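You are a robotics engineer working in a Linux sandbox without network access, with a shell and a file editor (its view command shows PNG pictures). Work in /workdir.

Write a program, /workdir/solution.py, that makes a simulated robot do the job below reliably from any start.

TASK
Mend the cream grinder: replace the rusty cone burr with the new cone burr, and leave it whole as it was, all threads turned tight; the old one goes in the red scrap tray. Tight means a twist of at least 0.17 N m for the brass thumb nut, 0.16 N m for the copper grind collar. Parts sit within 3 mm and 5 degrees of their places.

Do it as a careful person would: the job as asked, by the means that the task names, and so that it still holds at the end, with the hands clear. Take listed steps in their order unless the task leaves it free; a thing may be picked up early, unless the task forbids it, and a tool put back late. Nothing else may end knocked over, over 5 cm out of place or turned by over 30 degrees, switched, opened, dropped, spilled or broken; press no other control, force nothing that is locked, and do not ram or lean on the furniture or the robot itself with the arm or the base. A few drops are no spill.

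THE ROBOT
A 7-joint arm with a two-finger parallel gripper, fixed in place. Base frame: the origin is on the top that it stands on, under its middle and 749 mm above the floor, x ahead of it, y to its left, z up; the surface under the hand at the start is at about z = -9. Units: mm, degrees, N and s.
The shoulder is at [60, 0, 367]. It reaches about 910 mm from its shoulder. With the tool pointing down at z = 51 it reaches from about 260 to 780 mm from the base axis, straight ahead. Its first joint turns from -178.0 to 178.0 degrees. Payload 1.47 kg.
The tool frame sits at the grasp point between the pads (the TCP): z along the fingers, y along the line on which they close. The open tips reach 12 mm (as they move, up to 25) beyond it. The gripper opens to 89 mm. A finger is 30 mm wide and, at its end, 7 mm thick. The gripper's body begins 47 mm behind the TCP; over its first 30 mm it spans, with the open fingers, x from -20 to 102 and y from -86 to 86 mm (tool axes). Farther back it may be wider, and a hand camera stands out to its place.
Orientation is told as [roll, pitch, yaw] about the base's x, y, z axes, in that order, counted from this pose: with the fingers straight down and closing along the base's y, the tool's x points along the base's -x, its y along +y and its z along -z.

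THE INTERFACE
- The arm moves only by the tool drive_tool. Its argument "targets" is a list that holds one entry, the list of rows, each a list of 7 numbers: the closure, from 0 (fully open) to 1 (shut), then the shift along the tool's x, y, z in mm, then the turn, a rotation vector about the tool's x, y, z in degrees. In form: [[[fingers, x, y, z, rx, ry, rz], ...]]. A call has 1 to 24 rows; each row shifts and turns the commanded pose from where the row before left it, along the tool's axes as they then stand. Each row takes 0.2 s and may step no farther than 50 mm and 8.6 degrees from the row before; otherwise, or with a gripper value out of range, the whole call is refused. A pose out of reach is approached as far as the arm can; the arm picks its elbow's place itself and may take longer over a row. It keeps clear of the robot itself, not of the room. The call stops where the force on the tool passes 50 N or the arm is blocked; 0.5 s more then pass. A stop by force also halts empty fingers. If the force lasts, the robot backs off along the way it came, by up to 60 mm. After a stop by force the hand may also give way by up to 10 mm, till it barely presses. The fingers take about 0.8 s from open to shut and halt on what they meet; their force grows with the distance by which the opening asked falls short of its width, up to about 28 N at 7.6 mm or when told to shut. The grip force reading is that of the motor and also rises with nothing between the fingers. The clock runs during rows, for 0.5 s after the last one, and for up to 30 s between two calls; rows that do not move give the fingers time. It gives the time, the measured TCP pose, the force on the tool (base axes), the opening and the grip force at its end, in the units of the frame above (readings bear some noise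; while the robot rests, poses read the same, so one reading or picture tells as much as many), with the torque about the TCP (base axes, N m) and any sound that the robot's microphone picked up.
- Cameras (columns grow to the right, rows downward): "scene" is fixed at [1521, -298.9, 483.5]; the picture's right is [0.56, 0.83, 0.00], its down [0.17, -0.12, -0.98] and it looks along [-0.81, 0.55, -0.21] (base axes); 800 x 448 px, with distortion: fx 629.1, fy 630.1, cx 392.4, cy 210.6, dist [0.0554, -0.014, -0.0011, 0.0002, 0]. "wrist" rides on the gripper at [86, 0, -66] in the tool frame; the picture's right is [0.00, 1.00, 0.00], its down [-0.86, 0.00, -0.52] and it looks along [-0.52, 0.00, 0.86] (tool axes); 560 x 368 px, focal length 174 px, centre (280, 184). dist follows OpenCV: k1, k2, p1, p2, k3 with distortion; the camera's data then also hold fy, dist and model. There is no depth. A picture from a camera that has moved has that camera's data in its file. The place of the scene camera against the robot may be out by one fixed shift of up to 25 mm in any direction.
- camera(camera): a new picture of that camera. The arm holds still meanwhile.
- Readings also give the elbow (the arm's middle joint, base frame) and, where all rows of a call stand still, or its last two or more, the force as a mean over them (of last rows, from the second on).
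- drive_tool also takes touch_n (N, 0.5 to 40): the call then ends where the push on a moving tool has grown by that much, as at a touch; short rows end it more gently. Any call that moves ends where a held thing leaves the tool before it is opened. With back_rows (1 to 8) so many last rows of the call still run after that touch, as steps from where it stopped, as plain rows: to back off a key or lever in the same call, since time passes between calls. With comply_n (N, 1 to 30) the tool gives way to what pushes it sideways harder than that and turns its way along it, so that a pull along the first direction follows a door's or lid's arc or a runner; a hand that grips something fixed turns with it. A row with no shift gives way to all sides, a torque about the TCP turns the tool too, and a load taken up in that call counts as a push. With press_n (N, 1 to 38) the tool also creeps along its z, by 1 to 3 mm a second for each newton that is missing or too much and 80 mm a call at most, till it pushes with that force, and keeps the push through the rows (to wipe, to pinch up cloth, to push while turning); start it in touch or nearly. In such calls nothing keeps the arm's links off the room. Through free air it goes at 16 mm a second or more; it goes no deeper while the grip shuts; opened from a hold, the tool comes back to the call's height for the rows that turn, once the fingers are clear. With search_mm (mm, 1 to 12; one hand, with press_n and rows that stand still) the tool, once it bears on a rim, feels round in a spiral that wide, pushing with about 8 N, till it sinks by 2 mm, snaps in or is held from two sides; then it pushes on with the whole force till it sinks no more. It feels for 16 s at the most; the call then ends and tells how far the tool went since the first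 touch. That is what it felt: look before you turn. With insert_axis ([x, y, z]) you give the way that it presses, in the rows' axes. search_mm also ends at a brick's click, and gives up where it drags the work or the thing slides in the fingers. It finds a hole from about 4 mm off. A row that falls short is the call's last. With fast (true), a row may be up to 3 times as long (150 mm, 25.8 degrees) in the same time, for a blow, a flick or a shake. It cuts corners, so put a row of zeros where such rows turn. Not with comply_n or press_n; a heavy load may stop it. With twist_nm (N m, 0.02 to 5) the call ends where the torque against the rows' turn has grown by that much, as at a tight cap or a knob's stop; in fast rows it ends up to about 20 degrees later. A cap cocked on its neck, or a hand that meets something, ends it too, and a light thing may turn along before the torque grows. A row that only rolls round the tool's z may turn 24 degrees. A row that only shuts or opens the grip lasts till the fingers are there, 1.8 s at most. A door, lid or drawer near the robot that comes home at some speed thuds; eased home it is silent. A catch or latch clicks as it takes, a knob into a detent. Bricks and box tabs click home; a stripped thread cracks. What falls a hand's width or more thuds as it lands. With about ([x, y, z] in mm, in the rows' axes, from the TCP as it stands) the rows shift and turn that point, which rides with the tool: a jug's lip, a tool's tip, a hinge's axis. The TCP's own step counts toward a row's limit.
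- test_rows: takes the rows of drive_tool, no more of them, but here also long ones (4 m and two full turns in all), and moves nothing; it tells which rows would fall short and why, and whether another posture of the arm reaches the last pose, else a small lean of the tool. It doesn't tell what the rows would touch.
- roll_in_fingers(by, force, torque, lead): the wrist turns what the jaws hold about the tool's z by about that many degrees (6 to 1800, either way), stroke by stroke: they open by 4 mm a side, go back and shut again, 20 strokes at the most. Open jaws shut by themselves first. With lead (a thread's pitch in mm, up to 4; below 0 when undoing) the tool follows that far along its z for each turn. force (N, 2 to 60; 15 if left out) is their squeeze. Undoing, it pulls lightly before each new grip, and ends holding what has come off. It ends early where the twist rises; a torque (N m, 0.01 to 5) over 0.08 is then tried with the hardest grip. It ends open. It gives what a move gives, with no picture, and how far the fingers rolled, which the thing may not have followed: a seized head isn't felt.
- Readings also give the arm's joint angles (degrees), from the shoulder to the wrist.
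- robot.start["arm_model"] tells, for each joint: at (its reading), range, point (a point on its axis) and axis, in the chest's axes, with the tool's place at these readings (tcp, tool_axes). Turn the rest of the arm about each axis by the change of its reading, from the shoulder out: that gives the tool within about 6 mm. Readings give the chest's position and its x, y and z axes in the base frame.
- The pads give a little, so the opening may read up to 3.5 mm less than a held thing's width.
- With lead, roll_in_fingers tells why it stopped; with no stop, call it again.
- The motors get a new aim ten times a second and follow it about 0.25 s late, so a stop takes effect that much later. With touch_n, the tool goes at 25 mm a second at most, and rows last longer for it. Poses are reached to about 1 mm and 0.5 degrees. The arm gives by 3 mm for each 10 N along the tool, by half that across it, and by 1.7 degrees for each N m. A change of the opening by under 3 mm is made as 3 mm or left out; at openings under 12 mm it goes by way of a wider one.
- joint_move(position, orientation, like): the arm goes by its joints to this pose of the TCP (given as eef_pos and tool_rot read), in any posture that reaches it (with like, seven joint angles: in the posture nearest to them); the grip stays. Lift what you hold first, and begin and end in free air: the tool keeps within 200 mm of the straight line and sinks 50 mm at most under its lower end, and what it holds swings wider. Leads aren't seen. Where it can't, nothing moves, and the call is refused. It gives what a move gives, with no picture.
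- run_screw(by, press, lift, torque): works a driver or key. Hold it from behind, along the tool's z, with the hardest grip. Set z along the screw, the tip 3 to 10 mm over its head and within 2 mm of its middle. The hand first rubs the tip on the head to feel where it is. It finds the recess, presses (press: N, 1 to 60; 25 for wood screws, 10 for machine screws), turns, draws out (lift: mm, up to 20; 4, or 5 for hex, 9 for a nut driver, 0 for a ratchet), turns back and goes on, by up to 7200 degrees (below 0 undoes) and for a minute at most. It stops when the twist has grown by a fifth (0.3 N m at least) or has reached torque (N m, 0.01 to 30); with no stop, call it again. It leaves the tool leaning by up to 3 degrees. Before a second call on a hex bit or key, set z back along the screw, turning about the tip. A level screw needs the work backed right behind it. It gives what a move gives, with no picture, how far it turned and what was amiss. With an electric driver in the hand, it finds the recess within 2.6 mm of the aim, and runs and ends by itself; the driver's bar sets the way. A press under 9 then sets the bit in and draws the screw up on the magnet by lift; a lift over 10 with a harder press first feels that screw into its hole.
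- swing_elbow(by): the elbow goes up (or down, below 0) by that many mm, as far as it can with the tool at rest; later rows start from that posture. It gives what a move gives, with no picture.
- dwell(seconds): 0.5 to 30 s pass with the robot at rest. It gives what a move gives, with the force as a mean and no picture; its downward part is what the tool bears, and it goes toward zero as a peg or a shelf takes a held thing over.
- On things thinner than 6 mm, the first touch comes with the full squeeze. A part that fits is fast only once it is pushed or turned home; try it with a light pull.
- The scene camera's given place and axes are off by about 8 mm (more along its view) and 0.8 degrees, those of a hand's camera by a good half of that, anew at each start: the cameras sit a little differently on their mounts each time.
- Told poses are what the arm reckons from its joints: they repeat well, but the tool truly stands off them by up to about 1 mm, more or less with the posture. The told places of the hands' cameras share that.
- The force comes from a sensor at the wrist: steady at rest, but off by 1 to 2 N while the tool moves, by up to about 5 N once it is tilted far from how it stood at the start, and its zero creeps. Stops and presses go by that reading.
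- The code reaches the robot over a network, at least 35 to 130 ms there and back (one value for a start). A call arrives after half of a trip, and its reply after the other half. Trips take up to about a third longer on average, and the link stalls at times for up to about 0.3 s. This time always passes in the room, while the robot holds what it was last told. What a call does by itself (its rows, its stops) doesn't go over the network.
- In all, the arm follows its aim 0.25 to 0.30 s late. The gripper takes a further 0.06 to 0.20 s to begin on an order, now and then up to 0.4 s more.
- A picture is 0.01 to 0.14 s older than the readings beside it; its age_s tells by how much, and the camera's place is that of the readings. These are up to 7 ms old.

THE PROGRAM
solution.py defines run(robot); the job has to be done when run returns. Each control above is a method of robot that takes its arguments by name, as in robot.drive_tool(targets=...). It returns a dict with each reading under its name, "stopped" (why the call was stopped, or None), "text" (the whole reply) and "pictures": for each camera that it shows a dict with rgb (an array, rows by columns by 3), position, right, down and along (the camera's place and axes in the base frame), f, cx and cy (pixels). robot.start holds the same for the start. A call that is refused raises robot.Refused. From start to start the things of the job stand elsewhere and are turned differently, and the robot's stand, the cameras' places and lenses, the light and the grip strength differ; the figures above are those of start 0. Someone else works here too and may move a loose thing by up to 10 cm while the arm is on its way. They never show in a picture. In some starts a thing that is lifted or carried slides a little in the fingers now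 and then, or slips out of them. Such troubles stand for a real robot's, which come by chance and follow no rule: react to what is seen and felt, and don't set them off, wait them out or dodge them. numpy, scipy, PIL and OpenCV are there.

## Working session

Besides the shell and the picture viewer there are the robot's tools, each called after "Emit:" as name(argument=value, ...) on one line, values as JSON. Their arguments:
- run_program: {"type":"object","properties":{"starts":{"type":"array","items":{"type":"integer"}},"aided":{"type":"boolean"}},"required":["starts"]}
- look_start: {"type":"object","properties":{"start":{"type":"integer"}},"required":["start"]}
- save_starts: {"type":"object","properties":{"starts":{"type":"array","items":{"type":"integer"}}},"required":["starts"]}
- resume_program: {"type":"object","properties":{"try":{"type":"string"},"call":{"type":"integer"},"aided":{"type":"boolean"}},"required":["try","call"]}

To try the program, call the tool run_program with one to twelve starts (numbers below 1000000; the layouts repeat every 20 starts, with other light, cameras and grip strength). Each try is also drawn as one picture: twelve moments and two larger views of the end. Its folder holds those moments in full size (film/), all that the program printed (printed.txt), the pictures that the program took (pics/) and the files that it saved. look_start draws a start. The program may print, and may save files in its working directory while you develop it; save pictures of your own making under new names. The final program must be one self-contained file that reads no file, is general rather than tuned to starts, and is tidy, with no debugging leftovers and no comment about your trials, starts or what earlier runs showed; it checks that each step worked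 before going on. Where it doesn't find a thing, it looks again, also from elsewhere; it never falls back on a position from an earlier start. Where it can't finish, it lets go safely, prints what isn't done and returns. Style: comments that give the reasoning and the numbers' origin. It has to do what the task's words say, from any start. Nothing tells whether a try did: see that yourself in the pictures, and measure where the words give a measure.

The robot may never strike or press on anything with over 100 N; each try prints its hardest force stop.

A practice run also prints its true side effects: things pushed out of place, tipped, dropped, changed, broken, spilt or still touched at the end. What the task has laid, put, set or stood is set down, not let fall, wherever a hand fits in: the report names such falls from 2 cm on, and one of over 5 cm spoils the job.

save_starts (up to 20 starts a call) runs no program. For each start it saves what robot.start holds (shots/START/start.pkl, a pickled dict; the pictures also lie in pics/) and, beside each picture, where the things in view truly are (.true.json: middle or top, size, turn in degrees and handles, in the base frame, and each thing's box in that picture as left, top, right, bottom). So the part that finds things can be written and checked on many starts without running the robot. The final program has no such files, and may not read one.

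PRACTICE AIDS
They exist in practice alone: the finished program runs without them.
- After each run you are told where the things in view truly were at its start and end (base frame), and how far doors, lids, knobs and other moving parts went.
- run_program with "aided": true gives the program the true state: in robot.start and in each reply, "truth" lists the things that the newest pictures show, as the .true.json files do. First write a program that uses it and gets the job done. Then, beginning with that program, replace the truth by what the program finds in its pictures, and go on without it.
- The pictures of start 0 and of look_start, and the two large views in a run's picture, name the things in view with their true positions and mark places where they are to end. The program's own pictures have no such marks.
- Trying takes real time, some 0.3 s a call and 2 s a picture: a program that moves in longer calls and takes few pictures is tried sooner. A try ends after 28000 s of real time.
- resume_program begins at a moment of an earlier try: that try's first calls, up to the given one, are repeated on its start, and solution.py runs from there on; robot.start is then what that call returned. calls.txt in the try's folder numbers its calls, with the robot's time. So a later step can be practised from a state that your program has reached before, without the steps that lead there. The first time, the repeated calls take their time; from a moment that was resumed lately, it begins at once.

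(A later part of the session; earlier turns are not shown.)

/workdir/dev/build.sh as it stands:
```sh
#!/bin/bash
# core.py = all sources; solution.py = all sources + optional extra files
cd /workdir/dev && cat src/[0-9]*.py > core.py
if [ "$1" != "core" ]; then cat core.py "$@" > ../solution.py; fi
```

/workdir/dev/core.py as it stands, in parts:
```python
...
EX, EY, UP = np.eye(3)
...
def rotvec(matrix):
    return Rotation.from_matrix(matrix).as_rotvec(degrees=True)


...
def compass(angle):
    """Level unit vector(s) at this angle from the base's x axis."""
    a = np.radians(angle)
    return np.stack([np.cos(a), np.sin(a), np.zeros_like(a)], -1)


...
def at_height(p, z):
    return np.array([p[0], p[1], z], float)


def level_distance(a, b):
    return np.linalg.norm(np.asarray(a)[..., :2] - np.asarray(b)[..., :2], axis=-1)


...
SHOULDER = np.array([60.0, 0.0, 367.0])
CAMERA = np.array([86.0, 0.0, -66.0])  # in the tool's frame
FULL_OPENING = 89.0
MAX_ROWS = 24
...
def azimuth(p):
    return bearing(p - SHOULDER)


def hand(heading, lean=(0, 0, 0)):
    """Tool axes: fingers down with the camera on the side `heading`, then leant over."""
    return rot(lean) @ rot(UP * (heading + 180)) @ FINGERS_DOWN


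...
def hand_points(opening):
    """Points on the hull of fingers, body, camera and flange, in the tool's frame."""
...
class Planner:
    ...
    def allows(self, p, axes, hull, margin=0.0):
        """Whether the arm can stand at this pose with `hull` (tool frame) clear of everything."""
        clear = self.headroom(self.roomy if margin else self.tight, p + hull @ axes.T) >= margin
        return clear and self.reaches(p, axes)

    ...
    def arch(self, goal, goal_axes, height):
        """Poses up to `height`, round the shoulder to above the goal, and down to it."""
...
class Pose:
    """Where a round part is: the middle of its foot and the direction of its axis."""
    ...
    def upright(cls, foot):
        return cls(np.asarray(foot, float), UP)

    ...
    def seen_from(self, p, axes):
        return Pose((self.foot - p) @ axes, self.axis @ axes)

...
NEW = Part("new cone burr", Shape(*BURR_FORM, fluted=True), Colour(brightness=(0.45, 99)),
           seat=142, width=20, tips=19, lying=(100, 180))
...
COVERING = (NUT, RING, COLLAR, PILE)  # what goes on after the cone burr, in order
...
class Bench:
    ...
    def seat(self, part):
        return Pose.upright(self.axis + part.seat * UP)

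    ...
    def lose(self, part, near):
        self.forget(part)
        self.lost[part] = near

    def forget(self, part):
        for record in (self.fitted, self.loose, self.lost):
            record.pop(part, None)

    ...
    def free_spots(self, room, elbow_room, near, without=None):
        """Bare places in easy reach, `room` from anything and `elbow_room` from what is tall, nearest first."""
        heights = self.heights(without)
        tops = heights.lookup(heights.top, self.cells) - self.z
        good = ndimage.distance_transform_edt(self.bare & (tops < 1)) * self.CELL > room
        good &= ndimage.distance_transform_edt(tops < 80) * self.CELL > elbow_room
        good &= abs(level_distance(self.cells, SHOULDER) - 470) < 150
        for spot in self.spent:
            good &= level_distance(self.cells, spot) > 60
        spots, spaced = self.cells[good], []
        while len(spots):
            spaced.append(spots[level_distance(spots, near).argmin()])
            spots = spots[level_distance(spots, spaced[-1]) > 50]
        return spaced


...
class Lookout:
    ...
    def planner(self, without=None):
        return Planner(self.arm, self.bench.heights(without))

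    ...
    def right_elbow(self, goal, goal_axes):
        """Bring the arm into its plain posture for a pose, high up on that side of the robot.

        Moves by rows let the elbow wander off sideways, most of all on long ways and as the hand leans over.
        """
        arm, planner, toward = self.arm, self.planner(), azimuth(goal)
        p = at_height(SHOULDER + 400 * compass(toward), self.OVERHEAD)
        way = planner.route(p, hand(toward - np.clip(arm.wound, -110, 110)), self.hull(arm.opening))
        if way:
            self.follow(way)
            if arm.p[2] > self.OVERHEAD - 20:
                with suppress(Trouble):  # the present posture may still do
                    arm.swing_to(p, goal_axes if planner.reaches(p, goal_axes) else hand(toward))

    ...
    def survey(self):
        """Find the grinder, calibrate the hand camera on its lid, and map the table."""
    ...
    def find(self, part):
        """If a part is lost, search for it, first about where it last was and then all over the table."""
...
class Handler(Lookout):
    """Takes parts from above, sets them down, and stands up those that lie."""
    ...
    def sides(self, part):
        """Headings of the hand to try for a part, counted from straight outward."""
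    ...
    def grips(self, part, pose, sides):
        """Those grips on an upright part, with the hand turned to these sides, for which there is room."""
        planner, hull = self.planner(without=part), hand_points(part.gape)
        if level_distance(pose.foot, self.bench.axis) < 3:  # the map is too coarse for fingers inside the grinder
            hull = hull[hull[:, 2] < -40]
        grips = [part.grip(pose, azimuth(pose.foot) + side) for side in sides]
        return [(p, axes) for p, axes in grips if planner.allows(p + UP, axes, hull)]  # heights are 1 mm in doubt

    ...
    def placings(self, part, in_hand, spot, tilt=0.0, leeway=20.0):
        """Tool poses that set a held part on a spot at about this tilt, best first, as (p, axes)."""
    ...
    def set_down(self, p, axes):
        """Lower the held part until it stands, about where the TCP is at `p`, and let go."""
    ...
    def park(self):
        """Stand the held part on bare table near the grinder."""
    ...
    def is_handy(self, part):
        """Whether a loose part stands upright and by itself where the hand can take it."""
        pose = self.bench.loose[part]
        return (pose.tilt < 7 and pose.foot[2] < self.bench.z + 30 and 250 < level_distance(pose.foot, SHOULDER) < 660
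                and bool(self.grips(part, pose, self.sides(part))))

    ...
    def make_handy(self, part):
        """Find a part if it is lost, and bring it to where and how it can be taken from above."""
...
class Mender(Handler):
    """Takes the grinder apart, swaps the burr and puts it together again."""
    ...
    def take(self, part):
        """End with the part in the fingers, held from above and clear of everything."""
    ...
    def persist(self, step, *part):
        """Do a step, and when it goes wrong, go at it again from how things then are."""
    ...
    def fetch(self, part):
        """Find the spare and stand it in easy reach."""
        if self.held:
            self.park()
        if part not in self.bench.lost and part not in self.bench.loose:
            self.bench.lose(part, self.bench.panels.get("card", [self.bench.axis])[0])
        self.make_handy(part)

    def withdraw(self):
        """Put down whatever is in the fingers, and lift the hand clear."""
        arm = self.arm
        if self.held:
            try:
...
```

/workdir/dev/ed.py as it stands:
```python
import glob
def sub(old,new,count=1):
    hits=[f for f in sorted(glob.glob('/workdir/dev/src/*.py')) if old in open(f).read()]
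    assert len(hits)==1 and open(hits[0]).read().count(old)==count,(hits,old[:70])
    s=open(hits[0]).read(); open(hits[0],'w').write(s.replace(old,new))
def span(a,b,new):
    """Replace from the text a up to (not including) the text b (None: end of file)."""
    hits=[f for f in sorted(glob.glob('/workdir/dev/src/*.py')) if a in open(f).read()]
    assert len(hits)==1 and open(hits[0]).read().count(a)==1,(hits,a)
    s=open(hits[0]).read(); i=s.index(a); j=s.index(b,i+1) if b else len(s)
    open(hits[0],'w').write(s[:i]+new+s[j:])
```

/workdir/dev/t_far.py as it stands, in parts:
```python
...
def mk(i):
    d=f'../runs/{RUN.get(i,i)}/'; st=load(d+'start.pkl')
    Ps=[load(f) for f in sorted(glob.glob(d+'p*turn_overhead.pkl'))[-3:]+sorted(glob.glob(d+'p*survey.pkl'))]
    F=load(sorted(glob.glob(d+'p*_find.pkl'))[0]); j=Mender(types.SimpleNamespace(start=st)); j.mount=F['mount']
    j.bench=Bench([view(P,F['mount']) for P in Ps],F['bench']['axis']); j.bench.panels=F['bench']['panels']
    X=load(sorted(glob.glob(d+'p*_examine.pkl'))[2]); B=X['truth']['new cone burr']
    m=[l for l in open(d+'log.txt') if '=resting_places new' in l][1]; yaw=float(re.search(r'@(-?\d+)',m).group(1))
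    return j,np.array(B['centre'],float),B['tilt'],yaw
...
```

```bash
cd /workdir/dev; python3 - <<'E'
from ed import *
sub('''        """Find the spare and stand it in easy reach."""''','''        """Find the spare and, if the arm can get at it yet, stand it in easy reach."""''')
sub('''[self.bench.axis])[0])
        self.make_handy(part)
''','''[self.bench.axis])[0])
        try:
            self.make_handy(part)
        except OutOfReach:  # there will be more room for the forearm once the grinder is apart
            if self.held:
                raise
''')
E
cat > x_mast.py <<'E'

def run(robot):
    j = Mender(robot); j.survey(); arm = j.arm
    def test(poses):
        poses = [(arm.aim, arm.aim_axes), *poses[::-(len(poses) // MAX_ROWS + 1)][::-1]]
        rows = [np.r_[arm.closure, (goal - p) @ axes, rotvec(axes.T @ goal_axes)].tolist() for (p, axes), (goal, goal_axes) in zip(poses, poses[1:])]
        return robot.test_rows(targets=[rows])["text"], len(rows)
    for a0 in (60, 85, 100, 110, 122):
        g = at_height(SHOULDER + 420 * compass(a0), 60)
        j.right_elbow(g, hand(a0))
        print('from', a0, arm.q.round(), arm.p.round(), azimuth(arm.p), arm.stopped)
        P = j.planner()
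        for a in (100, 105, 110, 115, 122, 130):
            out = []
            for d in (330, 420, 520, 620):
                g = at_height(SHOULDER + d * compass(a), 25)
                t, n = test(P.arch(g, hand(a), 120))
                out.append('ok' if not t.startswith('would') else 'NO')
                if d == 420: tt = t
            print('  ', a, out, n, tt[:230].replace('\n', ' ') if a == 122 else '')
E
./build.sh x_mast.py
```

```text
(no output)
```

Emit:
run_program(starts=[113], aided=true)

```text
start 113: the program ran to its end; ended at 61 s after 147 calls; force stops 0; side effects: none; picture: runs/051_start113/film.png
truly, at the start (base frame, mm): cream grinder middle [168.0, 487.0, 85.0], turned -53.0 degrees; new cone burr middle [298.0, 311.0, 21.0], turned -125.0 degrees; dosing hopper middle [183.0, 498.0, 185.0], turned -53.0 degrees; bellows middle [183.0, 498.0, 221.0], turned -53.0 degrees; bellows lid middle [183.0, 498.0, 249.0], turned -53.0 degrees; copper grind collar middle [183.0, 498.0, 154.0], turned -53.0 degrees; red scrap tray top [7.0, 681.0, -2.0], turned -40.0 degrees
truly, at the end (base frame, mm): cream grinder middle [168.0, 487.0, 85.0], turned -53.0 degrees; new cone burr middle [298.0, 311.0, 21.0], turned -125.0 degrees; dosing hopper middle [183.0, 498.0, 185.0], turned -53.0 degrees; bellows middle [183.0, 498.0, 221.0], turned -53.0 degrees; bellows lid middle [183.0, 498.0, 249.0], turned -53.0 degrees; copper grind collar middle [183.0, 498.0, 154.0], turned -53.0 degrees; red scrap tray top [7.0, 681.0, -2.0], turned -40.0 degrees
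from 60 [ 58. -15.   2. 121.   1.  74.  -1.] [260. 347. 395.] 60.008346971043274 
   100 ['ok', 'ok', 'ok', 'ok'] 14 
   105 ['ok', 'ok', 'ok', 'ok'] 15 
   110 ['ok', 'ok', 'ok', 'ok'] 16 
   115 ['NO', 'ok', 'ok', 'ok'] 17 
   122 ['NO', 'ok', 'ok', 'ok'] 18 every row is in reach
   130 ['NO', 'ok', 'ok', 'ok'] 20 
from 85 [ 82. -15.   2. 121.   1.  74.  -0.] [ 95. 398. 395.] 84.96510392006246 
   100 ['ok', 'ok', 'ok', 'ok'] 10 
   105 ['ok', 'ok', 'ok', 'ok'] 11 
   110 ['ok', 'ok', 'ok', 'ok'] 11 
   115 ['NO', 'ok', 'ok', 'ok'] 12 
   122 ['NO', 'ok', 'ok', 'ok'] 13 every row is in reach
   130 ['NO', 'NO', 'ok', 'ok'] 15 
from 100 [ 97. -15.   3. 122.   1.  74.  -1.] [-10. 394. 395.] 100.01793447433239 
   100 ['ok', 'ok', 'ok', 'ok'] 9 
   105 ['ok', 'ok', 'ok', 'ok'] 9 
   110 ['ok', 'ok', 'ok', 'ok'] 10 
   115 ['NO', 'ok', 'ok', 'ok'] 10 
   122 ['NO', 'NO', 'ok', 'ok'] 11 would fall short: row 6, 7, 8, 9 (row 6: the arm would meet the robot's body; short by 31.0 mm and 2.0 degrees; another posture of the arm reaches the last pose)
   130 ['NO', 'NO', 'ok', 'ok'] 12 
from 110 [111. -15.  -1. 122.  -0.  74.   0.] [-77. 376. 395.] 109.98922708115468 
   100 ['ok', 'ok', 'ok', 'ok'] 10 
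   105 ['ok', 'ok', 'ok', 'ok'] 9 
   110 ['ok', 'ok', 'ok', 'ok'] 9 
   115 ['NO', 'ok', 'ok', 'ok'] 9 
   122 ['NO', 'NO', 'NO', 'NO'] 10 would fall short: row 5, 6, 7, 8 (row 5: the arm would meet the robot's body; short by 31.0 mm and 1.0 degrees; another posture of the arm reaches the last pose)
   130 ['NO', 'NO', 'NO', 'NO'] 11 
from 122 [118. -15.   3. 122.   1.  74.  -1.] [-152.  339.  395.] 121.9567708286034 
   100 ['ok', 'ok', 'ok', 'NO'] 11 
   105 ['ok', 'ok', 'NO', 'NO'] 10 
   110 ['ok', 'NO', 'NO', 'NO'] 10 
   115 ['NO', 'NO', 'NO', 'NO'] 10 
   122 ['NO', 'NO', 'NO', 'NO'] 9 would fall short: row 4, 5, 6, 7, 8 (row 4: the arm would meet the robot's body; short by 20.0 mm and 0.0 degrees; another posture of the arm reaches the last pose)
   130 ['NO', 'NO', 'NO', 'NO'] 10
```

```bash
cd /workdir/dev; python3 - <<'E'
from ed import *
sub('''CAMERA = np.array([86.0''','''MAST_SIDE = 100.0  # some 8 degrees further round to the left, the upper arm meets the robot's mast
CAMERA = np.array([86.0''')
sub('''        arm, planner, toward = self.arm, self.planner(), azimuth(goal)
''','''        arm, planner = self.arm, self.planner()
        # For places past the mast the elbow has to lag behind, as it does when the hand comes from further off.
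        toward = MAST_SIDE - abs(azimuth(goal) - MAST_SIDE)
''')
sub('''            spaced.append(spots[level_distance(spots, near).argmin()])
''','''            past_mast = np.maximum((spots - SHOULDER) @ compass(MAST_SIDE + 90), 0) * (spots[:, 1] > 0)
            spaced.append(spots[(level_distance(spots, near) + 10 * past_mast).argmin()])
''')
E
./build.sh core; cat > t_park.py <<'E'
from t_far import *
for i in map(lambda s:int(s) if s.isdigit() else s,sys.argv[1:]):
    j,c,tilt,yaw=mk(i); b=j.bench; b.loose[NEW]=Pose.upright(c-15*UP); out=[]
    if tilt or not j.is_handy(NEW):
        s=[spot for e in (190,150,115) for spot in b.free_spots(60,e,c,NEW)[:1]]
        b.loose[NEW]=Pose.upright(s[0]); out.append(f'new a{azimuth(s[0]):.0f} d{level_distance(s[0],SHOULDER):.0f}')
    for part in reversed(COVERING):
        j.held=None; g=j.grips(part,b.seat(part),j.sides(part))
        if not g: out.append('NOGRIP'); break
        p,R=g[0]; put(j,p,R); j.held=part; j.in_hand=b.seat(part).seen_from(p,R); b.forget(part); P=j.planner(); ok=[]
        for spot in b.free_spots(part.shape.radius+42,115,b.axis):
            pl=j.placings(part,j.in_hand,spot,0,2)
            if any(P.allows(*e,hand_points(part.gape)) for e in pl[:19]): ok.append(spot)
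        if not ok: out.append('NOSPOT'); break
        b.loose[part]=Pose.upright(ok[0]); out.append(f'g{len(g)} n{len(ok)} a{azimuth(ok[0]):.0f} d{level_distance(ok[0],SHOULDER):.0f}')
    print(i,f'a{azimuth(b.axis):.0f} d{level_distance(b.axis,SHOULDER):.0f}','|',' | '.join(out),flush=True)
E
(python3 t_park.py 0 1 2 3 4 5 6 7 8 9 045_start53 > /tmp/a.txt 2>&1 & python3 t_park.py 10 11 12 13 14 15 16 17 18 19 043_start73 > /tmp/b.txt 2>&1; wait); cat /tmp/a.txt /tmp/b.txt
```

```text
0 a41 d480 | new a69 d538 | g8 n19 a30 d616 | g19 n32 a54 d346 | g19 n34 a56 d569 | g19 n37 a62 d503
1 a47 d530 | new a22 d620 | g8 n32 a54 d367 | g19 n46 a65 d569 | g19 n47 a29 d581 | g19 n48 a30 d401
2 a59 d396 | new a98 d404 | g8 n33 a71 d523 | g19 n22 a46 d528 | g19 n22 a84 d414 | g19 n22 a54 d569
3 a55 d567 | g8 n42 a54 d388 | g19 n49 a37 d469 | g19 n47 a31 d549 | g19 n50 a76 d578
4 a26 d483 | new a5 d619 | g8 n28 a12 d595 | g19 n41 a46 d510 | g19 n45 a4 d426 | g19 n45 a40 d606
5 a23 d429 | new a-6 d527 | g8 n28 a39 d526 | g19 n27 a1 d356 | g19 n24 a-0 d446 | g19 n27 a18 d594
6 a33 d417 | g8 n21 a11 d452 | g19 n25 a57 d328 | g19 n24 a42 d577 | g19 n26 a50 d531
7 a23 d557 | new a-1 d618 | g8 n26 a7 d616 | g19 n41 a40 d574 | g19 n42 a35 d409 | g19 n45 a24 d374
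8 a-3 d538 | new a-28 d616 | g8 n27 a-19 d615 | g19 n42 a-7 d362 | g19 n42 a15 d576 | g19 n45 a-19 d399
9 a26 d513 | new a3 d619 | g8 n27 a13 d616 | g19 n44 a41 d612 | g19 n45 a33 d343 | g19 n49 a6 d489
045_start53 a-23 d475 | g8 n45 a3 d482 | g19 n41 a-4 d333 | g19 n41 a11 d350 | g19 n43 a-43 d440
10 a30 d482 | new a9 d619 | g8 n30 a13 d540 | g19 n40 a51 d479 | g19 n41 a8 d399 | g19 n45 a15 d327
11 a45 d450 | new a17 d617 | g8 n38 a24 d496 | g19 n41 a66 d502 | g19 n45 a22 d346 | g19 n47 a75 d487
12 a37 d466 | new a15 d613 | g8 n36 a46 d604 | g19 n41 a53 d345 | g19 n47 a26 d596 | g19 n48 a20 d551
13 a76 d513 | g8 n39 a70 d340 | g19 n44 a96 d527 | g19 n42 a94 d393 | g19 n42 a101 d454
14 a-32 d469 | new a-98 d324 | g8 n26 a-17 d553 | g19 n28 a-41 d612 | g19 n30 a-49 d336 | g19 n33 a-53 d424
15 a-26 d492 | new a1 d547 | g8 n31 a-22 d331 | g19 n37 a-8 d547 | g19 n41 a-42 d584 | g19 n45 a-13 d616
Traceback (most recent call last):
  File "/workdir/dev/t_park.py", line 3, in <module>
    j,c,tilt,yaw=mk(i); b=j.bench; b.loose[NEW]=Pose.upright(c-15*UP); out=[]
                 ~~^^^
  File "/workdir/dev/t_far.py", line 8, in mk
    F=load(sorted(glob.glob(d+'p*_find.pkl'))[0]); j=Mender(types.SimpleNamespace(start=st)); j.mount=F['mount']
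           ~~~~~~~~~~~~~~~~~~~~~~~~~~~~~~~~~~^^^
IndexError: list index out of range
```

```bash
cd /workdir/dev; cat > x_end.py <<'E'

def _run(robot):
    j = Mender(robot); j.survey()
    if azimuth(j.bench.axis) > 70:
        j.persist(j.fetch, NEW)
        for a, d in ((122, 415), (112, 350), (115, 560)):
            j.take(NEW); spot = at_height(SHOULDER + d * compass(a), j.bench.z)
            j.set_down(*j.placings(NEW, j.in_hand, spot, 0, 2)[0]); j.withdraw()
            j.bench.lose(NEW, spot); j.find(NEW); j.withdraw(); print('ok', a, d)
        j.take(NEW); j.park(); j.withdraw(); return
    g = Handler.grasps; n = [0]
    def first_end(self, part, pose):
        G = g(self, part, pose)
        return [x for x in G if abs(x[1][:, 1] @ pose.axis) > 0.7] if pose is first[0] else G
    j.bench.lose(NEW, j.bench.panels['card'][0]); j.find(NEW); first = [j.bench.loose[NEW]]
    Handler.grasps = first_end
    j.persist(j.fetch, NEW); print(j.is_handy(NEW), _S['truth']['new cone burr']['tilt']); j.withdraw()
E
./build.sh trace.py x_end.py
```

```text
(no output)
```

Emit:
run_program(starts=[113,0,1,11,14], aided=true)

```text
start 113: the program ran to its end; ended at 393 s after 195 calls; force stops 0; side effects: none; picture: runs/052_start113/film.png
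truly, at the start (base frame, mm): cream grinder middle [168.0, 487.0, 85.0], turned -53.0 degrees; new cone burr middle [298.0, 311.0, 21.0], turned -125.0 degrees; dosing hopper middle [183.0, 498.0, 185.0], turned -53.0 degrees; bellows middle [183.0, 498.0, 221.0], turned -53.0 degrees; bellows lid middle [183.0, 498.0, 249.0], turned -53.0 degrees; copper grind collar middle [183.0, 498.0, 154.0], turned -53.0 degrees; red scrap tray top [7.0, 681.0, -2.0], turned -40.0 degrees
truly, at the end (base frame, mm): cream grinder middle [168.0, 487.0, 85.0], turned -53.0 degrees; new cone burr middle [300.0, 380.0, 9.0], turned 140.0 degrees; dosing hopper middle [183.0, 498.0, 185.0], turned -53.0 degrees; bellows middle [183.0, 498.0, 221.0], turned -53.0 degrees; bellows lid middle [183.0, 498.0, 249.0], turned -53.0 degrees; copper grind collar middle [183.0, 498.0, 154.0], turned -53.0 degrees; red scrap tray top [7.0, 681.0, -2.0], turned -40.0 degrees; red t-shirt middle [381.0, 628.0, 16.0], its own corners (two of the hem, then the upper outer ends) [[351.0, 582.0, -3.0], [382.0, 635.0, -4.0], [441.0, 593.0, -5.0], [284.0, 703.0, -4.0]], the middle of its top edge [402.0, 682.0, -4.0], 22% lying open
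ok 122 415
ok 112 350
ok 115 560

start 0: the program ran to its end; ended at 180 s after 86 calls; force stops 0; side effects: none; picture: runs/052_start0/film.png
truly, at the start (base frame, mm): cream grinder middle [425.0, 297.0, 82.0], turned 13.0 degrees; new cone burr middle [512.0, 445.0, 3.0], turned -77.0 degrees; dosing hopper middle [421.0, 316.0, 182.0], turned 13.0 degrees; bellows middle [421.0, 316.0, 217.0], turned 13.0 degrees; bellows lid middle [421.0, 316.0, 246.0], turned 13.0 degrees; copper grind collar middle [421.0, 316.0, 151.0], turned 13.0 degrees; red scrap tray top [133.0, 395.0, -5.0], turned 29.0 degrees; red scrap tray middle [133.0, 395.0, 4.0], turned 29.0 degrees; blue napkin middle [-30.0, 613.0, 8.0], its own corners [[-95.0, 509.0, -8.0], [-1.0, 509.0, -8.0], [-33.0, 716.0, -8.0], [-98.0, 586.0, 16.0]], 25% lying open
truly, at the end (base frame, mm): cream grinder middle [425.0, 297.0, 82.0], turned 13.0 degrees; new cone burr middle [646.0, 191.0, 6.0], turned -125.0 degrees; dosing hopper middle [421.0, 316.0, 182.0], turned 13.0 degrees; bellows middle [421.0, 316.0, 217.0], turned 13.0 degrees; bellows lid middle [421.0, 316.0, 246.0], turned 13.0 degrees; copper grind collar middle [421.0, 316.0, 151.0], turned 13.0 degrees; red scrap tray top [133.0, 395.0, -5.0], turned 29.0 degrees
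True 0

start 1: the program ran to its end; ended at 169 s after 84 calls; force stops 0; side effects: none; picture: runs/052_start1/film.png
truly, at the start (base frame, mm): cream grinder middle [428.0, 367.0, 86.0], turned 14.0 degrees; new cone burr middle [686.0, 389.0, 7.0], turned -103.0 degrees; dosing hopper middle [423.0, 386.0, 186.0], turned 14.0 degrees; bellows middle [423.0, 386.0, 221.0], turned 14.0 degrees; bellows lid middle [423.0, 386.0, 250.0], turned 14.0 degrees; copper grind collar middle [423.0, 386.0, 155.0], turned 14.0 degrees; red scrap tray top [189.0, 397.0, -1.0], turned 32.0 degrees
truly, at the end (base frame, mm): cream grinder middle [428.0, 367.0, 86.0], turned 14.0 degrees; new cone burr middle [630.0, 231.0, 10.0], turned -30.0 degrees; dosing hopper middle [423.0, 386.0, 186.0], turned 14.0 degrees; bellows middle [423.0, 386.0, 221.0], turned 14.0 degrees; bellows lid middle [423.0, 386.0, 250.0], turned 14.0 degrees; copper grind collar middle [423.0, 386.0, 155.0], turned 14.0 degrees; red scrap tray top [189.0, 397.0, -1.0], turned 32.0 degrees; spare part card middle [604.0, 425.0, 7.0], turned -22.0 degrees
True 0

start 11: the program ran to its end; ended at 214 s after 100 calls; force stops 0; side effects: none; picture: runs/052_start11/film.png
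truly, at the start (base frame, mm): cream grinder middle [379.0, 299.0, 88.0], turned -3.0 degrees; new cone burr middle [693.0, 353.0, 9.0], turned -13.0 degrees; dosing hopper middle [380.0, 318.0, 187.0], turned -3.0 degrees; bellows middle [380.0, 318.0, 223.0], turned -3.0 degrees; bellows lid middle [380.0, 318.0, 251.0], turned -3.0 degrees; copper grind collar middle [380.0, 318.0, 157.0], turned -3.0 degrees; red scrap tray top [153.0, 356.0, 1.0], turned -35.0 degrees
truly, at the end (base frame, mm): cream grinder middle [379.0, 299.0, 88.0], turned -3.0 degrees; new cone burr middle [586.0, 183.0, 12.0], turned 14.0 degrees; dosing hopper middle [380.0, 318.0, 187.0], turned -3.0 degrees; bellows middle [380.0, 318.0, 223.0], turned -3.0 degrees; bellows lid middle [380.0, 318.0, 251.0], turned -3.0 degrees; copper grind collar middle [380.0, 318.0, 157.0], turned -3.0 degrees; red scrap tray top [153.0, 356.0, 1.0], turned -35.0 degrees
True 0

start 14: the program ran to its end; ended at 219 s after 106 calls; force stops 0; side effects: none; picture: runs/052_start14/film.png
truly, at the start (base frame, mm): cream grinder middle [481.0, 149.0, 83.0], turned -103.0 degrees; new cone burr middle [400.0, -175.0, 4.0], turned -4.0 degrees; dosing hopper middle [500.0, 144.0, 182.0], turned -103.0 degrees; bellows middle [500.0, 144.0, 218.0], turned -103.0 degrees; bellows lid middle [500.0, 144.0, 246.0], turned -103.0 degrees; copper grind collar middle [500.0, 144.0, 152.0], turned -103.0 degrees; red scrap tray top [709.0, 229.0, -4.0], turned -124.0 degrees
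truly, at the end (base frame, mm): cream grinder middle [481.0, 149.0, 83.0], turned -103.0 degrees; new cone burr middle [297.0, 312.0, 7.0], turned 44.0 degrees; dosing hopper middle [500.0, 144.0, 182.0], turned -103.0 degrees; bellows middle [500.0, 144.0, 218.0], turned -103.0 degrees; bellows lid middle [500.0, 144.0, 246.0], turned -103.0 degrees; copper grind collar middle [500.0, 144.0, 152.0], turned -103.0 degrees
True 0
```

```bash
cd /workdir/runs; for s in 0 1 11 14; do echo == $s; grep -n '!!\|>shift\|=shut_on\|>set_down\|=resting' 052_start$s/log.txt | cut -c1-120; done; cd ../dev; ./build.sh trace.py
```

```text
== 0
38: =resting_places new -> ((0.31, P([524.8 448.5 6.8] t103.9@-160)), (0.20, P([634.4 394.9 5.9] t102.7@175)), (0.20, P(
46:  =resting_places new -> ((0.49, P([525.3 448.0 5.2] t98.4@-163)), (0.30, P([526.0 442.2 5.5] t99.6@-177)), (0.25, P(
50:  >shift new
56:   =shut_on P([-0.5 -15.0 18.5] t90.0@90) None 27.70
58:   >set_down [645.9 191.4 24.6] H(18.1 l0.0,-0.0)
72:    =resting_places new -> ((0.46, P([638.5 204.7 5.0] t99.4@-70)), (0.28, P([647.2 206.7 5.6] t101.8@-75)), (0.28, P
74:  >shift new
82:   =shut_on P([9.9 0.0 35.8] t129.8@-180) None 27.90
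84:   >set_down [654.5 175.8 27.5] H(-56.9 l33.5,21.8)
101:    =resting_places new -> ((0.62, P([645.1 190.4 -8.8] t0.5@95)), (0.19, P([645.1 190.6 21.0] t176.0@49)), (0.14, P
== 1
38: =resting_places new -> ((0.34, P([673.6 397.0 8.4] t95.2@-37)), (0.27, P([455.4 408.1 142.7] t29.1@-154)), (0.23, P(
46:  =resting_places new -> ((0.52, P([674.0 396.8 10.0] t98.9@-35)), (0.27, P([671.3 390.6 9.1] t100.9@-20)), (0.21, P(
50:  >shift new
55:   =shut_on P([-0.4 -15.0 18.6] t90.0@90) None 27.50
57:   >set_down [630.3 232.5 28.7] H(22.2 l0.0,-0.0)
70:    =resting_places new -> ((0.42, P([623.0 244.6 9.5] t98.3@-66)), (0.40, P([622.3 243.7 9.4] t97.4@-61)), (0.20, P(
72:  >shift new
80:   =shut_on P([10.2 -0.0 36.3] t130.0@180) None 27.90
82:   >set_down [640.0 217.5 31.7] H(-52.8 l31.9,24.2)
99:    =resting_places new -> ((0.64, P([630.4 230.9 -5.1] t1.1@165)), (0.15, P([628.9 238.4 10.5] t102.3@83)), (0.14, P
== 11
38: =resting_places new -> ((0.55, P([687.4 339.2 12.2] t100.6@73)), (0.54, P([687.8 339.2 12.3] t100.8@75)), (0.34, P([
46:  =resting_places new -> ((0.53, P([687.8 338.8 12.9] t102.4@73)), (0.27, P([688.1 370.8 9.9] t91.9@-103)), (0.26, P(
50:  >shift new
55:   =shut_on P([0.4 -15.0 17.1] t90.0@90) None 28.00
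57:   >set_down [649.8 175.4 30.4] H(16.6 l0.0,-0.0)
70:    =resting_places new -> ((0.45, P([645.9 190.0 10.4] t97.8@-73)), (0.45, P([646.0 190.1 10.5] t97.9@-73)), (0.44, 
72:  >shift new
80:   =shut_on P([9.7 -0.0 37.0] t130.1@180) None 27.80
82:   >set_down [654.0 160.1 33.4] H(-58.3 l34.0,21.0)
96:    =resting_places new -> ((0.04, P([645.5 200.4 26.0] t179.0@-118)), (0.04, P([620.0 160.7 11.9] t101.1@88)), (0.04
104:   =resting_places new -> ((0.56, P([584.8 184.1 -4.0] t1.5@-80)), (0.19, P([659.4 242.8 10.8] t101.3@161)), (0.17, 
112:    =resting_places new -> ((0.50, P([585.9 183.9 -3.6] t1.7@-127)), (0.17, P([585.1 184.0 26.3] t176.3@-110)), (0.1
== 14
38: =resting_places new -> ((0.55, P([395.3 -161.4 6.6] t99.3@-68)), (0.55, P([395.3 -161.4 6.7] t99.2@-68)), (0.54, P([
46:  =resting_places new -> ((0.55, P([395.7 -161.1 6.6] t99.1@-71)), (0.55, P([395.7 -161.1 6.7] t99.1@-71)), (0.54, P(
50:  >shift new
56:   =shut_on P([-0.4 15.0 17.6] t90.0@-90) None 27.80
58:   >set_down [298.5 314.8 25.6] H(52.8 l0.0,-0.0)
74:    =resting_places new -> ((0.50, P([309.2 307.4 6.8] t101.7@144)), (0.31, P([308.4 306.5 5.6] t97.9@131)), (0.29, P
76:  >shift new
84:   =shut_on P([10.2 -0.0 36.5] t129.9@180) None 27.40
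86:   >set_down [309.1 328.7 28.7] H(52.8 l-31.9,24.2)
99:    =resting_places new -> ((0.56, P([300.9 317.2 -7.5] t7.1@-142)), (0.49, P([297.9 315.6 -7.7] t1.6@-51)), (0.19, P
101:  >shift new
106:   =shut_on P([2.0 0.0 45.1] t174.8@-180) None 27.70
108:   >set_down [299.1 315.6 36.6] H(52.8 l-4.0,3.0)
121:    =resting_places new -> ((0.50, P([299.1 313.2 -7.7] t3.8@-145)), (0.13, P([303.8 309.8 21.9] t177.3@15)), (0.13,
```

Emit:
run_program(starts=[119,113,79,99,93,77,78,80,81,82,84,85], aided=true)

```text
start 119: the program ran to its end; ended at 814 s after 409 calls; force stops 0; side effects: none; picture: runs/053_start119/film.png
truly, at the start (base frame, mm): cream grinder middle [412.0, 292.0, 86.0], turned 43.0 degrees; new cone burr middle [550.0, 528.0, 7.0], turned -141.0 degrees; dosing hopper middle [399.0, 306.0, 185.0], turned 43.0 degrees; bellows middle [399.0, 306.0, 221.0], turned 43.0 degrees; bellows lid middle [399.0, 306.0, 249.0], turned 43.0 degrees; copper grind collar middle [399.0, 306.0, 155.0], turned 43.0 degrees; red scrap tray top [199.0, 463.0, -1.0], turned 17.0 degrees
truly, at the end (base frame, mm): cream grinder middle [412.0, 292.0, 86.0], turned 43.0 degrees; dosing hopper middle [399.0, 306.0, 185.0], turned 43.0 degrees; bellows middle [399.0, 306.0, 221.0], turned 43.0 degrees; bellows lid middle [400.0, 307.0, 249.0], turned 43.0 degrees; copper grind collar middle [399.0, 306.0, 155.0], turned 89.0 degrees; rusty cone burr middle [197.0, 462.0, 14.0], turned 75.0 degrees; red scrap tray top [199.0, 463.0, -1.0], turned 17.0 degrees
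The grinder is mended.

start 113: the program ran to its end; ended at 763 s after 372 calls; force stops 0; side effects: none; picture: runs/053_start113/film.png
truly, at the start (base frame, mm): cream grinder middle [168.0, 487.0, 85.0], turned -53.0 degrees; new cone burr middle [298.0, 311.0, 21.0], turned -125.0 degrees; dosing hopper middle [183.0, 498.0, 185.0], turned -53.0 degrees; bellows middle [183.0, 498.0, 221.0], turned -53.0 degrees; bellows lid middle [183.0, 498.0, 249.0], turned -53.0 degrees; copper grind collar middle [183.0, 498.0, 154.0], turned -53.0 degrees; red scrap tray top [7.0, 681.0, -2.0], turned -40.0 degrees
truly, at the end (base frame, mm): cream grinder middle [168.0, 487.0, 85.0], turned -53.0 degrees; dosing hopper middle [183.0, 498.0, 185.0], turned -53.0 degrees; bellows middle [183.0, 498.0, 221.0], turned -53.0 degrees; bellows lid middle [183.0, 498.0, 249.0], turned -53.0 degrees; copper grind collar middle [183.0, 498.0, 154.0], turned -21.0 degrees; rusty cone burr middle [8.0, 681.0, 13.0], turned -35.0 degrees; red scrap tray top [7.0, 681.0, -2.0], turned -40.0 degrees; red t-shirt middle [381.0, 628.0, 16.0], its own corners (two of the hem, then the upper outer ends) [[351.0, 582.0, -3.0], [382.0, 635.0, -4.0], [441.0, 593.0, -5.0], [284.0, 703.0, -4.0]], the middle of its top edge [402.0, 682.0, -4.0], 22% lying open
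The grinder is mended.

start 79: the program ran to its end; ended at 862 s after 442 calls; force stops 0; side effects: none; picture: runs/053_start79/film.png
truly, at the start (base frame, mm): cream grinder middle [412.0, 292.0, 86.0], turned 43.0 degrees; new cone burr middle [550.0, 528.0, 8.0], turned -141.0 degrees; dosing hopper middle [399.0, 306.0, 186.0], turned 43.0 degrees; bellows middle [399.0, 306.0, 222.0], turned 43.0 degrees; bellows lid middle [399.0, 306.0, 250.0], turned 43.0 degrees; copper grind collar middle [399.0, 306.0, 155.0], turned 43.0 degrees; red scrap tray top [199.0, 463.0, -1.0], turned 17.0 degrees
truly, at the end (base frame, mm): cream grinder middle [412.0, 292.0, 86.0], turned 43.0 degrees; dosing hopper middle [400.0, 306.0, 186.0], turned 43.0 degrees; bellows middle [400.0, 306.0, 222.0], turned 43.0 degrees; bellows lid middle [400.0, 306.0, 250.0], turned 43.0 degrees; copper grind collar middle [399.0, 306.0, 155.0], turned 88.0 degrees; rusty cone burr middle [201.0, 466.0, 14.0], turned 74.0 degrees; red scrap tray top [199.0, 463.0, -1.0], turned 17.0 degrees
Trying again: the arm does not get that far down.
The grinder is mended.

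start 99: the program ran to its end; ended at 916 s after 460 calls; force stops 0; side effects: none; picture: runs/053_start99/film.png
truly, at the start (base frame, mm): cream grinder middle [412.0, 292.0, 82.0], turned 43.0 degrees; new cone burr middle [550.0, 528.0, 3.0], turned -141.0 degrees; dosing hopper middle [399.0, 306.0, 182.0], turned 43.0 degrees; bellows middle [399.0, 306.0, 217.0], turned 43.0 degrees; bellows lid middle [399.0, 306.0, 246.0], turned 43.0 degrees; copper grind collar middle [399.0, 306.0, 151.0], turned 43.0 degrees; red scrap tray top [198.0, 463.0, -5.0], turned 17.0 degrees
truly, at the end (base frame, mm): cream grinder middle [412.0, 292.0, 82.0], turned 43.0 degrees; dosing hopper middle [400.0, 306.0, 182.0], turned 43.0 degrees; bellows middle [400.0, 306.0, 217.0], turned 43.0 degrees; bellows lid middle [400.0, 306.0, 246.0], turned 43.0 degrees; copper grind collar middle [399.0, 306.0, 151.0], turned 151.0 degrees; rusty cone burr middle [198.0, 463.0, 10.0], turned 75.0 degrees; red scrap tray top [198.0, 463.0, -5.0], turned 17.0 degrees
Trying again: the arm does not get that far down.
The grinder is mended.

start 93: the program ran to its end; ended at 755 s after 399 calls; force stops 0; side effects: none; picture: runs/053_start93/film.png
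truly, at the start (base frame, mm): cream grinder middle [168.0, 487.0, 86.0], turned -53.0 degrees; new cone burr middle [298.0, 311.0, 22.0], turned -125.0 degrees; dosing hopper middle [183.0, 498.0, 185.0], turned -53.0 degrees; bellows middle [183.0, 498.0, 221.0], turned -53.0 degrees; bellows lid middle [183.0, 498.0, 249.0], turned -53.0 degrees; copper grind collar middle [183.0, 498.0, 155.0], turned -53.0 degrees; red scrap tray top [8.0, 681.0, -1.0], turned -40.0 degrees
truly, at the end (base frame, mm): cream grinder middle [168.0, 487.0, 86.0], turned -53.0 degrees; dosing hopper middle [184.0, 498.0, 185.0], turned -58.0 degrees; bellows middle [185.0, 498.0, 221.0], turned -58.0 degrees; bellows lid middle [185.0, 497.0, 249.0], turned -58.0 degrees; copper grind collar middle [184.0, 498.0, 155.0], turned 32.0 degrees; rusty cone burr middle [6.0, 682.0, 14.0], turned -35.0 degrees; red scrap tray top [8.0, 681.0, -1.0], turned -40.0 degrees; red t-shirt middle [381.0, 628.0, 16.0], its own corners (two of the hem, then the upper outer ends) [[351.0, 582.0, -2.0], [382.0, 635.0, -4.0], [442.0, 592.0, -4.0], [284.0, 703.0, -4.0]], the middle of its top edge [402.0, 682.0, -4.0], 22% lying open
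The grinder is mended.

start 77: the program ran to its end; ended at 743 s after 378 calls; force stops 0; side effects: none; picture: runs/053_start77/film.png
truly, at the start (base frame, mm): cream grinder middle [508.0, -201.0, 85.0], turned -102.0 degrees; new cone burr middle [692.0, -400.0, 21.0], turned -71.0 degrees; dosing hopper middle [527.0, -205.0, 184.0], turned -102.0 degrees; bellows middle [527.0, -205.0, 220.0], turned -102.0 degrees; bellows lid middle [527.0, -205.0, 248.0], turned -102.0 degrees; copper grind collar middle [527.0, -205.0, 154.0], turned -102.0 degrees; red scrap tray top [483.0, 38.0, -2.0], turned -76.0 degrees
truly, at the end (base frame, mm): cream grinder middle [508.0, -201.0, 85.0], turned -102.0 degrees; dosing hopper middle [528.0, -205.0, 184.0], turned -105.0 degrees; bellows middle [528.0, -205.0, 220.0], turned -105.0 degrees; bellows lid middle [528.0, -205.0, 248.0], turned -105.0 degrees; copper grind collar middle [527.0, -205.0, 154.0], turned -58.0 degrees; rusty cone burr middle [484.0, 37.0, 13.0], turned -69.0 degrees; red scrap tray top [483.0, 38.0, -2.0], turned -76.0 degrees
truly, parts that move: brown cake box front wall turns from 90 (shut) to 0 (open) degrees: -0 at the start, -0 to -0 on the way, -0 at the end; brown cake box wall top turns from 90 (shut) to 0 (open) degrees: -0 at the start, -0 to -0 on the way, -0 at the end; brown cake box inner wall turns from 90 (shut) to 0 (open) degrees: 0 at the start, 0 to 0 on the way, 0 at the end; brown cake box right front ear turns from 90 (shut) to 0 (open) degrees: -0 at the start, -0 to -0 on the way, -0 at the end
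The grinder is mended.

start 78: the program ran to its end; ended at 1352 s after 641 calls; force stops 0; side effects: none; picture: runs/053_start78/film.png
truly, at the start (base frame, mm): cream grinder middle [433.0, -281.0, 86.0], turned -44.0 degrees; new cone burr middle [685.0, -333.0, 22.0], turned -142.0 degrees; dosing hopper middle [446.0, -267.0, 186.0], turned -44.0 degrees; bellows middle [446.0, -267.0, 221.0], turned -44.0 degrees; bellows lid middle [446.0, -267.0, 250.0], turned -44.0 degrees; copper grind collar middle [446.0, -267.0, 155.0], turned -44.0 degrees; red scrap tray top [433.0, 20.0, -1.0], turned -26.0 degrees
truly, at the end (base frame, mm): cream grinder middle [433.0, -281.0, 86.0], turned -44.0 degrees; dosing hopper middle [446.0, -267.0, 186.0], turned -44.0 degrees; bellows middle [446.0, -267.0, 221.0], turned -44.0 degrees; bellows lid middle [446.0, -267.0, 250.0], turned -44.0 degrees; copper grind collar middle [446.0, -267.0, 155.0], turned -1.0 degrees; rusty cone burr middle [433.0, 19.0, 14.0], turned -9.0 degrees; red scrap tray top [433.0, 20.0, -1.0], turned -26.0 degrees
Trying again: the rusty cone burr slipped out of the fingers.
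Trying again: the rusty cone burr is nowhere to be seen.
The grinder is mended.

start 80: the program ran to its end; ended at 809 s after 408 calls; force stops 0; side effects: none; picture: runs/053_start80/film.png
truly, at the start (base frame, mm): cream grinder middle [425.0, 297.0, 81.0], turned 13.0 degrees; new cone burr middle [512.0, 444.0, 3.0], turned -77.0 degrees; dosing hopper middle [421.0, 316.0, 181.0], turned 13.0 degrees; bellows middle [421.0, 316.0, 217.0], turned 13.0 degrees; bellows lid middle [421.0, 316.0, 245.0], turned 13.0 degrees; copper grind collar middle [421.0, 316.0, 151.0], turned 13.0 degrees
truly, at the end (base frame, mm): cream grinder middle [425.0, 297.0, 81.0], turned 13.0 degrees; dosing hopper middle [422.0, 316.0, 181.0], turned 13.0 degrees; bellows middle [422.0, 316.0, 217.0], turned 13.0 degrees; bellows lid middle [422.0, 316.0, 245.0], turned 13.0 degrees; copper grind collar middle [421.0, 316.0, 151.0], turned 61.0 degrees; rusty cone burr middle [132.0, 397.0, 9.0], turned 58.0 degrees; red scrap tray top [134.0, 395.0, -6.0], turned 29.0 degrees
The grinder is mended.

start 81: the program ran to its end; ended at 1348 s after 738 calls; force stops 0; side effects: none; picture: runs/053_start81/film.png
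truly, at the start (base frame, mm): cream grinder middle [428.0, 367.0, 89.0], turned 14.0 degrees; new cone burr middle [686.0, 389.0, 10.0], turned -103.0 degrees; dosing hopper middle [423.0, 386.0, 188.0], turned 14.0 degrees; bellows middle [423.0, 386.0, 224.0], turned 14.0 degrees; bellows lid middle [423.0, 386.0, 252.0], turned 14.0 degrees; copper grind collar middle [423.0, 386.0, 158.0], turned 14.0 degrees; red scrap tray top [189.0, 397.0, 2.0], turned 32.0 degrees
truly, at the end (base frame, mm): cream grinder middle [428.0, 367.0, 89.0], turned 14.0 degrees; dosing hopper middle [423.0, 386.0, 188.0], turned 14.0 degrees; bellows middle [423.0, 386.0, 224.0], turned 14.0 degrees; bellows lid middle [423.0, 386.0, 252.0], turned 14.0 degrees; copper grind collar middle [423.0, 386.0, 158.0], turned 65.0 degrees; rusty cone burr middle [189.0, 399.0, 17.0], turned 42.0 degrees; red scrap tray top [189.0, 397.0, 2.0], turned 32.0 degrees; spare part card middle [604.0, 425.0, 10.0], turned -22.0 degrees
Trying again: the new cone burr will not stand up.
Trying again: the new cone burr will not stand up.
Trying again: the ring burr slipped out of the fingers.
The grinder is mended.

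start 82: the program ran to its end; ended at 925 s after 461 calls; force stops 0; side effects: none; picture: runs/053_start82/film.png
truly, at the start (base frame, mm): cream grinder middle [375.0, -252.0, 84.0], turned -127.0 degrees; new cone burr middle [189.0, -372.0, 20.0], turned -79.0 degrees; dosing hopper middle [390.0, -264.0, 184.0], turned -127.0 degrees; bellows middle [390.0, -264.0, 220.0], turned -127.0 degrees; bellows lid middle [390.0, -264.0, 248.0], turned -127.0 degrees; copper grind collar middle [390.0, -264.0, 154.0], turned -127.0 degrees; red scrap tray top [692.0, -188.0, -3.0], turned -145.0 degrees
truly, at the end (base frame, mm): cream grinder middle [375.0, -252.0, 84.0], turned -127.0 degrees; dosing hopper middle [391.0, -264.0, 184.0], turned -127.0 degrees; bellows middle [391.0, -264.0, 220.0], turned -127.0 degrees; bellows lid middle [391.0, -264.0, 248.0], turned -127.0 degrees; copper grind collar middle [390.0, -264.0, 154.0], turned -83.0 degrees; rusty cone burr middle [692.0, -188.0, 12.0], turned -105.0 degrees; red scrap tray top [692.0, -188.0, -3.0], turned -145.0 degrees; spare part card middle [220.0, -363.0, 5.0], turned -164.0 degrees
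Trying again: the brass thumb nut slipped out of the fingers.
Trying again: the copper grind collar slipped out of the fingers.
The grinder is mended.

start 84: the program ran to its end; ended at 747 s after 375 calls; force stops 0; side effects: none; picture: runs/053_start84/film.png
truly, at the start (base frame, mm): cream grinder middle [483.0, 195.0, 90.0], turned -38.0 degrees; new cone burr middle [710.0, 272.0, 26.0], turned -136.0 degrees; dosing hopper middle [495.0, 210.0, 189.0], turned -38.0 degrees; bellows middle [495.0, 210.0, 225.0], turned -38.0 degrees; bellows lid middle [495.0, 210.0, 253.0], turned -38.0 degrees; copper grind collar middle [495.0, 210.0, 159.0], turned -38.0 degrees; red scrap tray top [271.0, 275.0, 3.0], turned -10.0 degrees
truly, at the end (base frame, mm): cream grinder middle [483.0, 195.0, 90.0], turned -38.0 degrees; dosing hopper middle [495.0, 210.0, 189.0], turned -38.0 degrees; bellows middle [495.0, 210.0, 225.0], turned -38.0 degrees; bellows lid middle [495.0, 210.0, 253.0], turned -38.0 degrees; copper grind collar middle [495.0, 210.0, 159.0], turned 5.0 degrees; rusty cone burr middle [270.0, 276.0, 18.0], turned -15.0 degrees; red scrap tray top [271.0, 275.0, 3.0], turned -10.0 degrees; spare part card middle [711.0, 233.0, 11.0], turned -8.0 degrees
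The grinder is mended.

start 85: the program ran to its end; ended at 766 s after 381 calls; force stops 0; side effects: none; picture: runs/053_start85/film.png
truly, at the start (base frame, mm): cream grinder middle [382.0, 213.0, 86.0], turned -103.0 degrees; new cone burr middle [249.0, 64.0, 22.0], turned 178.0 degrees; dosing hopper middle [400.0, 209.0, 186.0], turned -103.0 degrees; bellows middle [400.0, 209.0, 221.0], turned -103.0 degrees; bellows lid middle [400.0, 209.0, 250.0], turned -103.0 degrees; copper grind collar middle [400.0, 209.0, 155.0], turned -103.0 degrees; red scrap tray top [650.0, 99.0, -1.0], turned 154.0 degrees
truly, at the end (base frame, mm): cream grinder middle [382.0, 213.0, 86.0], turned -103.0 degrees; dosing hopper middle [400.0, 208.0, 186.0], turned -102.0 degrees; bellows middle [400.0, 208.0, 221.0], turned -102.0 degrees; bellows lid middle [400.0, 209.0, 250.0], turned -102.0 degrees; copper grind collar middle [400.0, 208.0, 155.0], turned -58.0 degrees; rusty cone burr middle [648.0, 100.0, 14.0], turned -124.0 degrees; red scrap tray top [650.0, 100.0, -1.0], turned 154.0 degrees
The grinder is mended.
```

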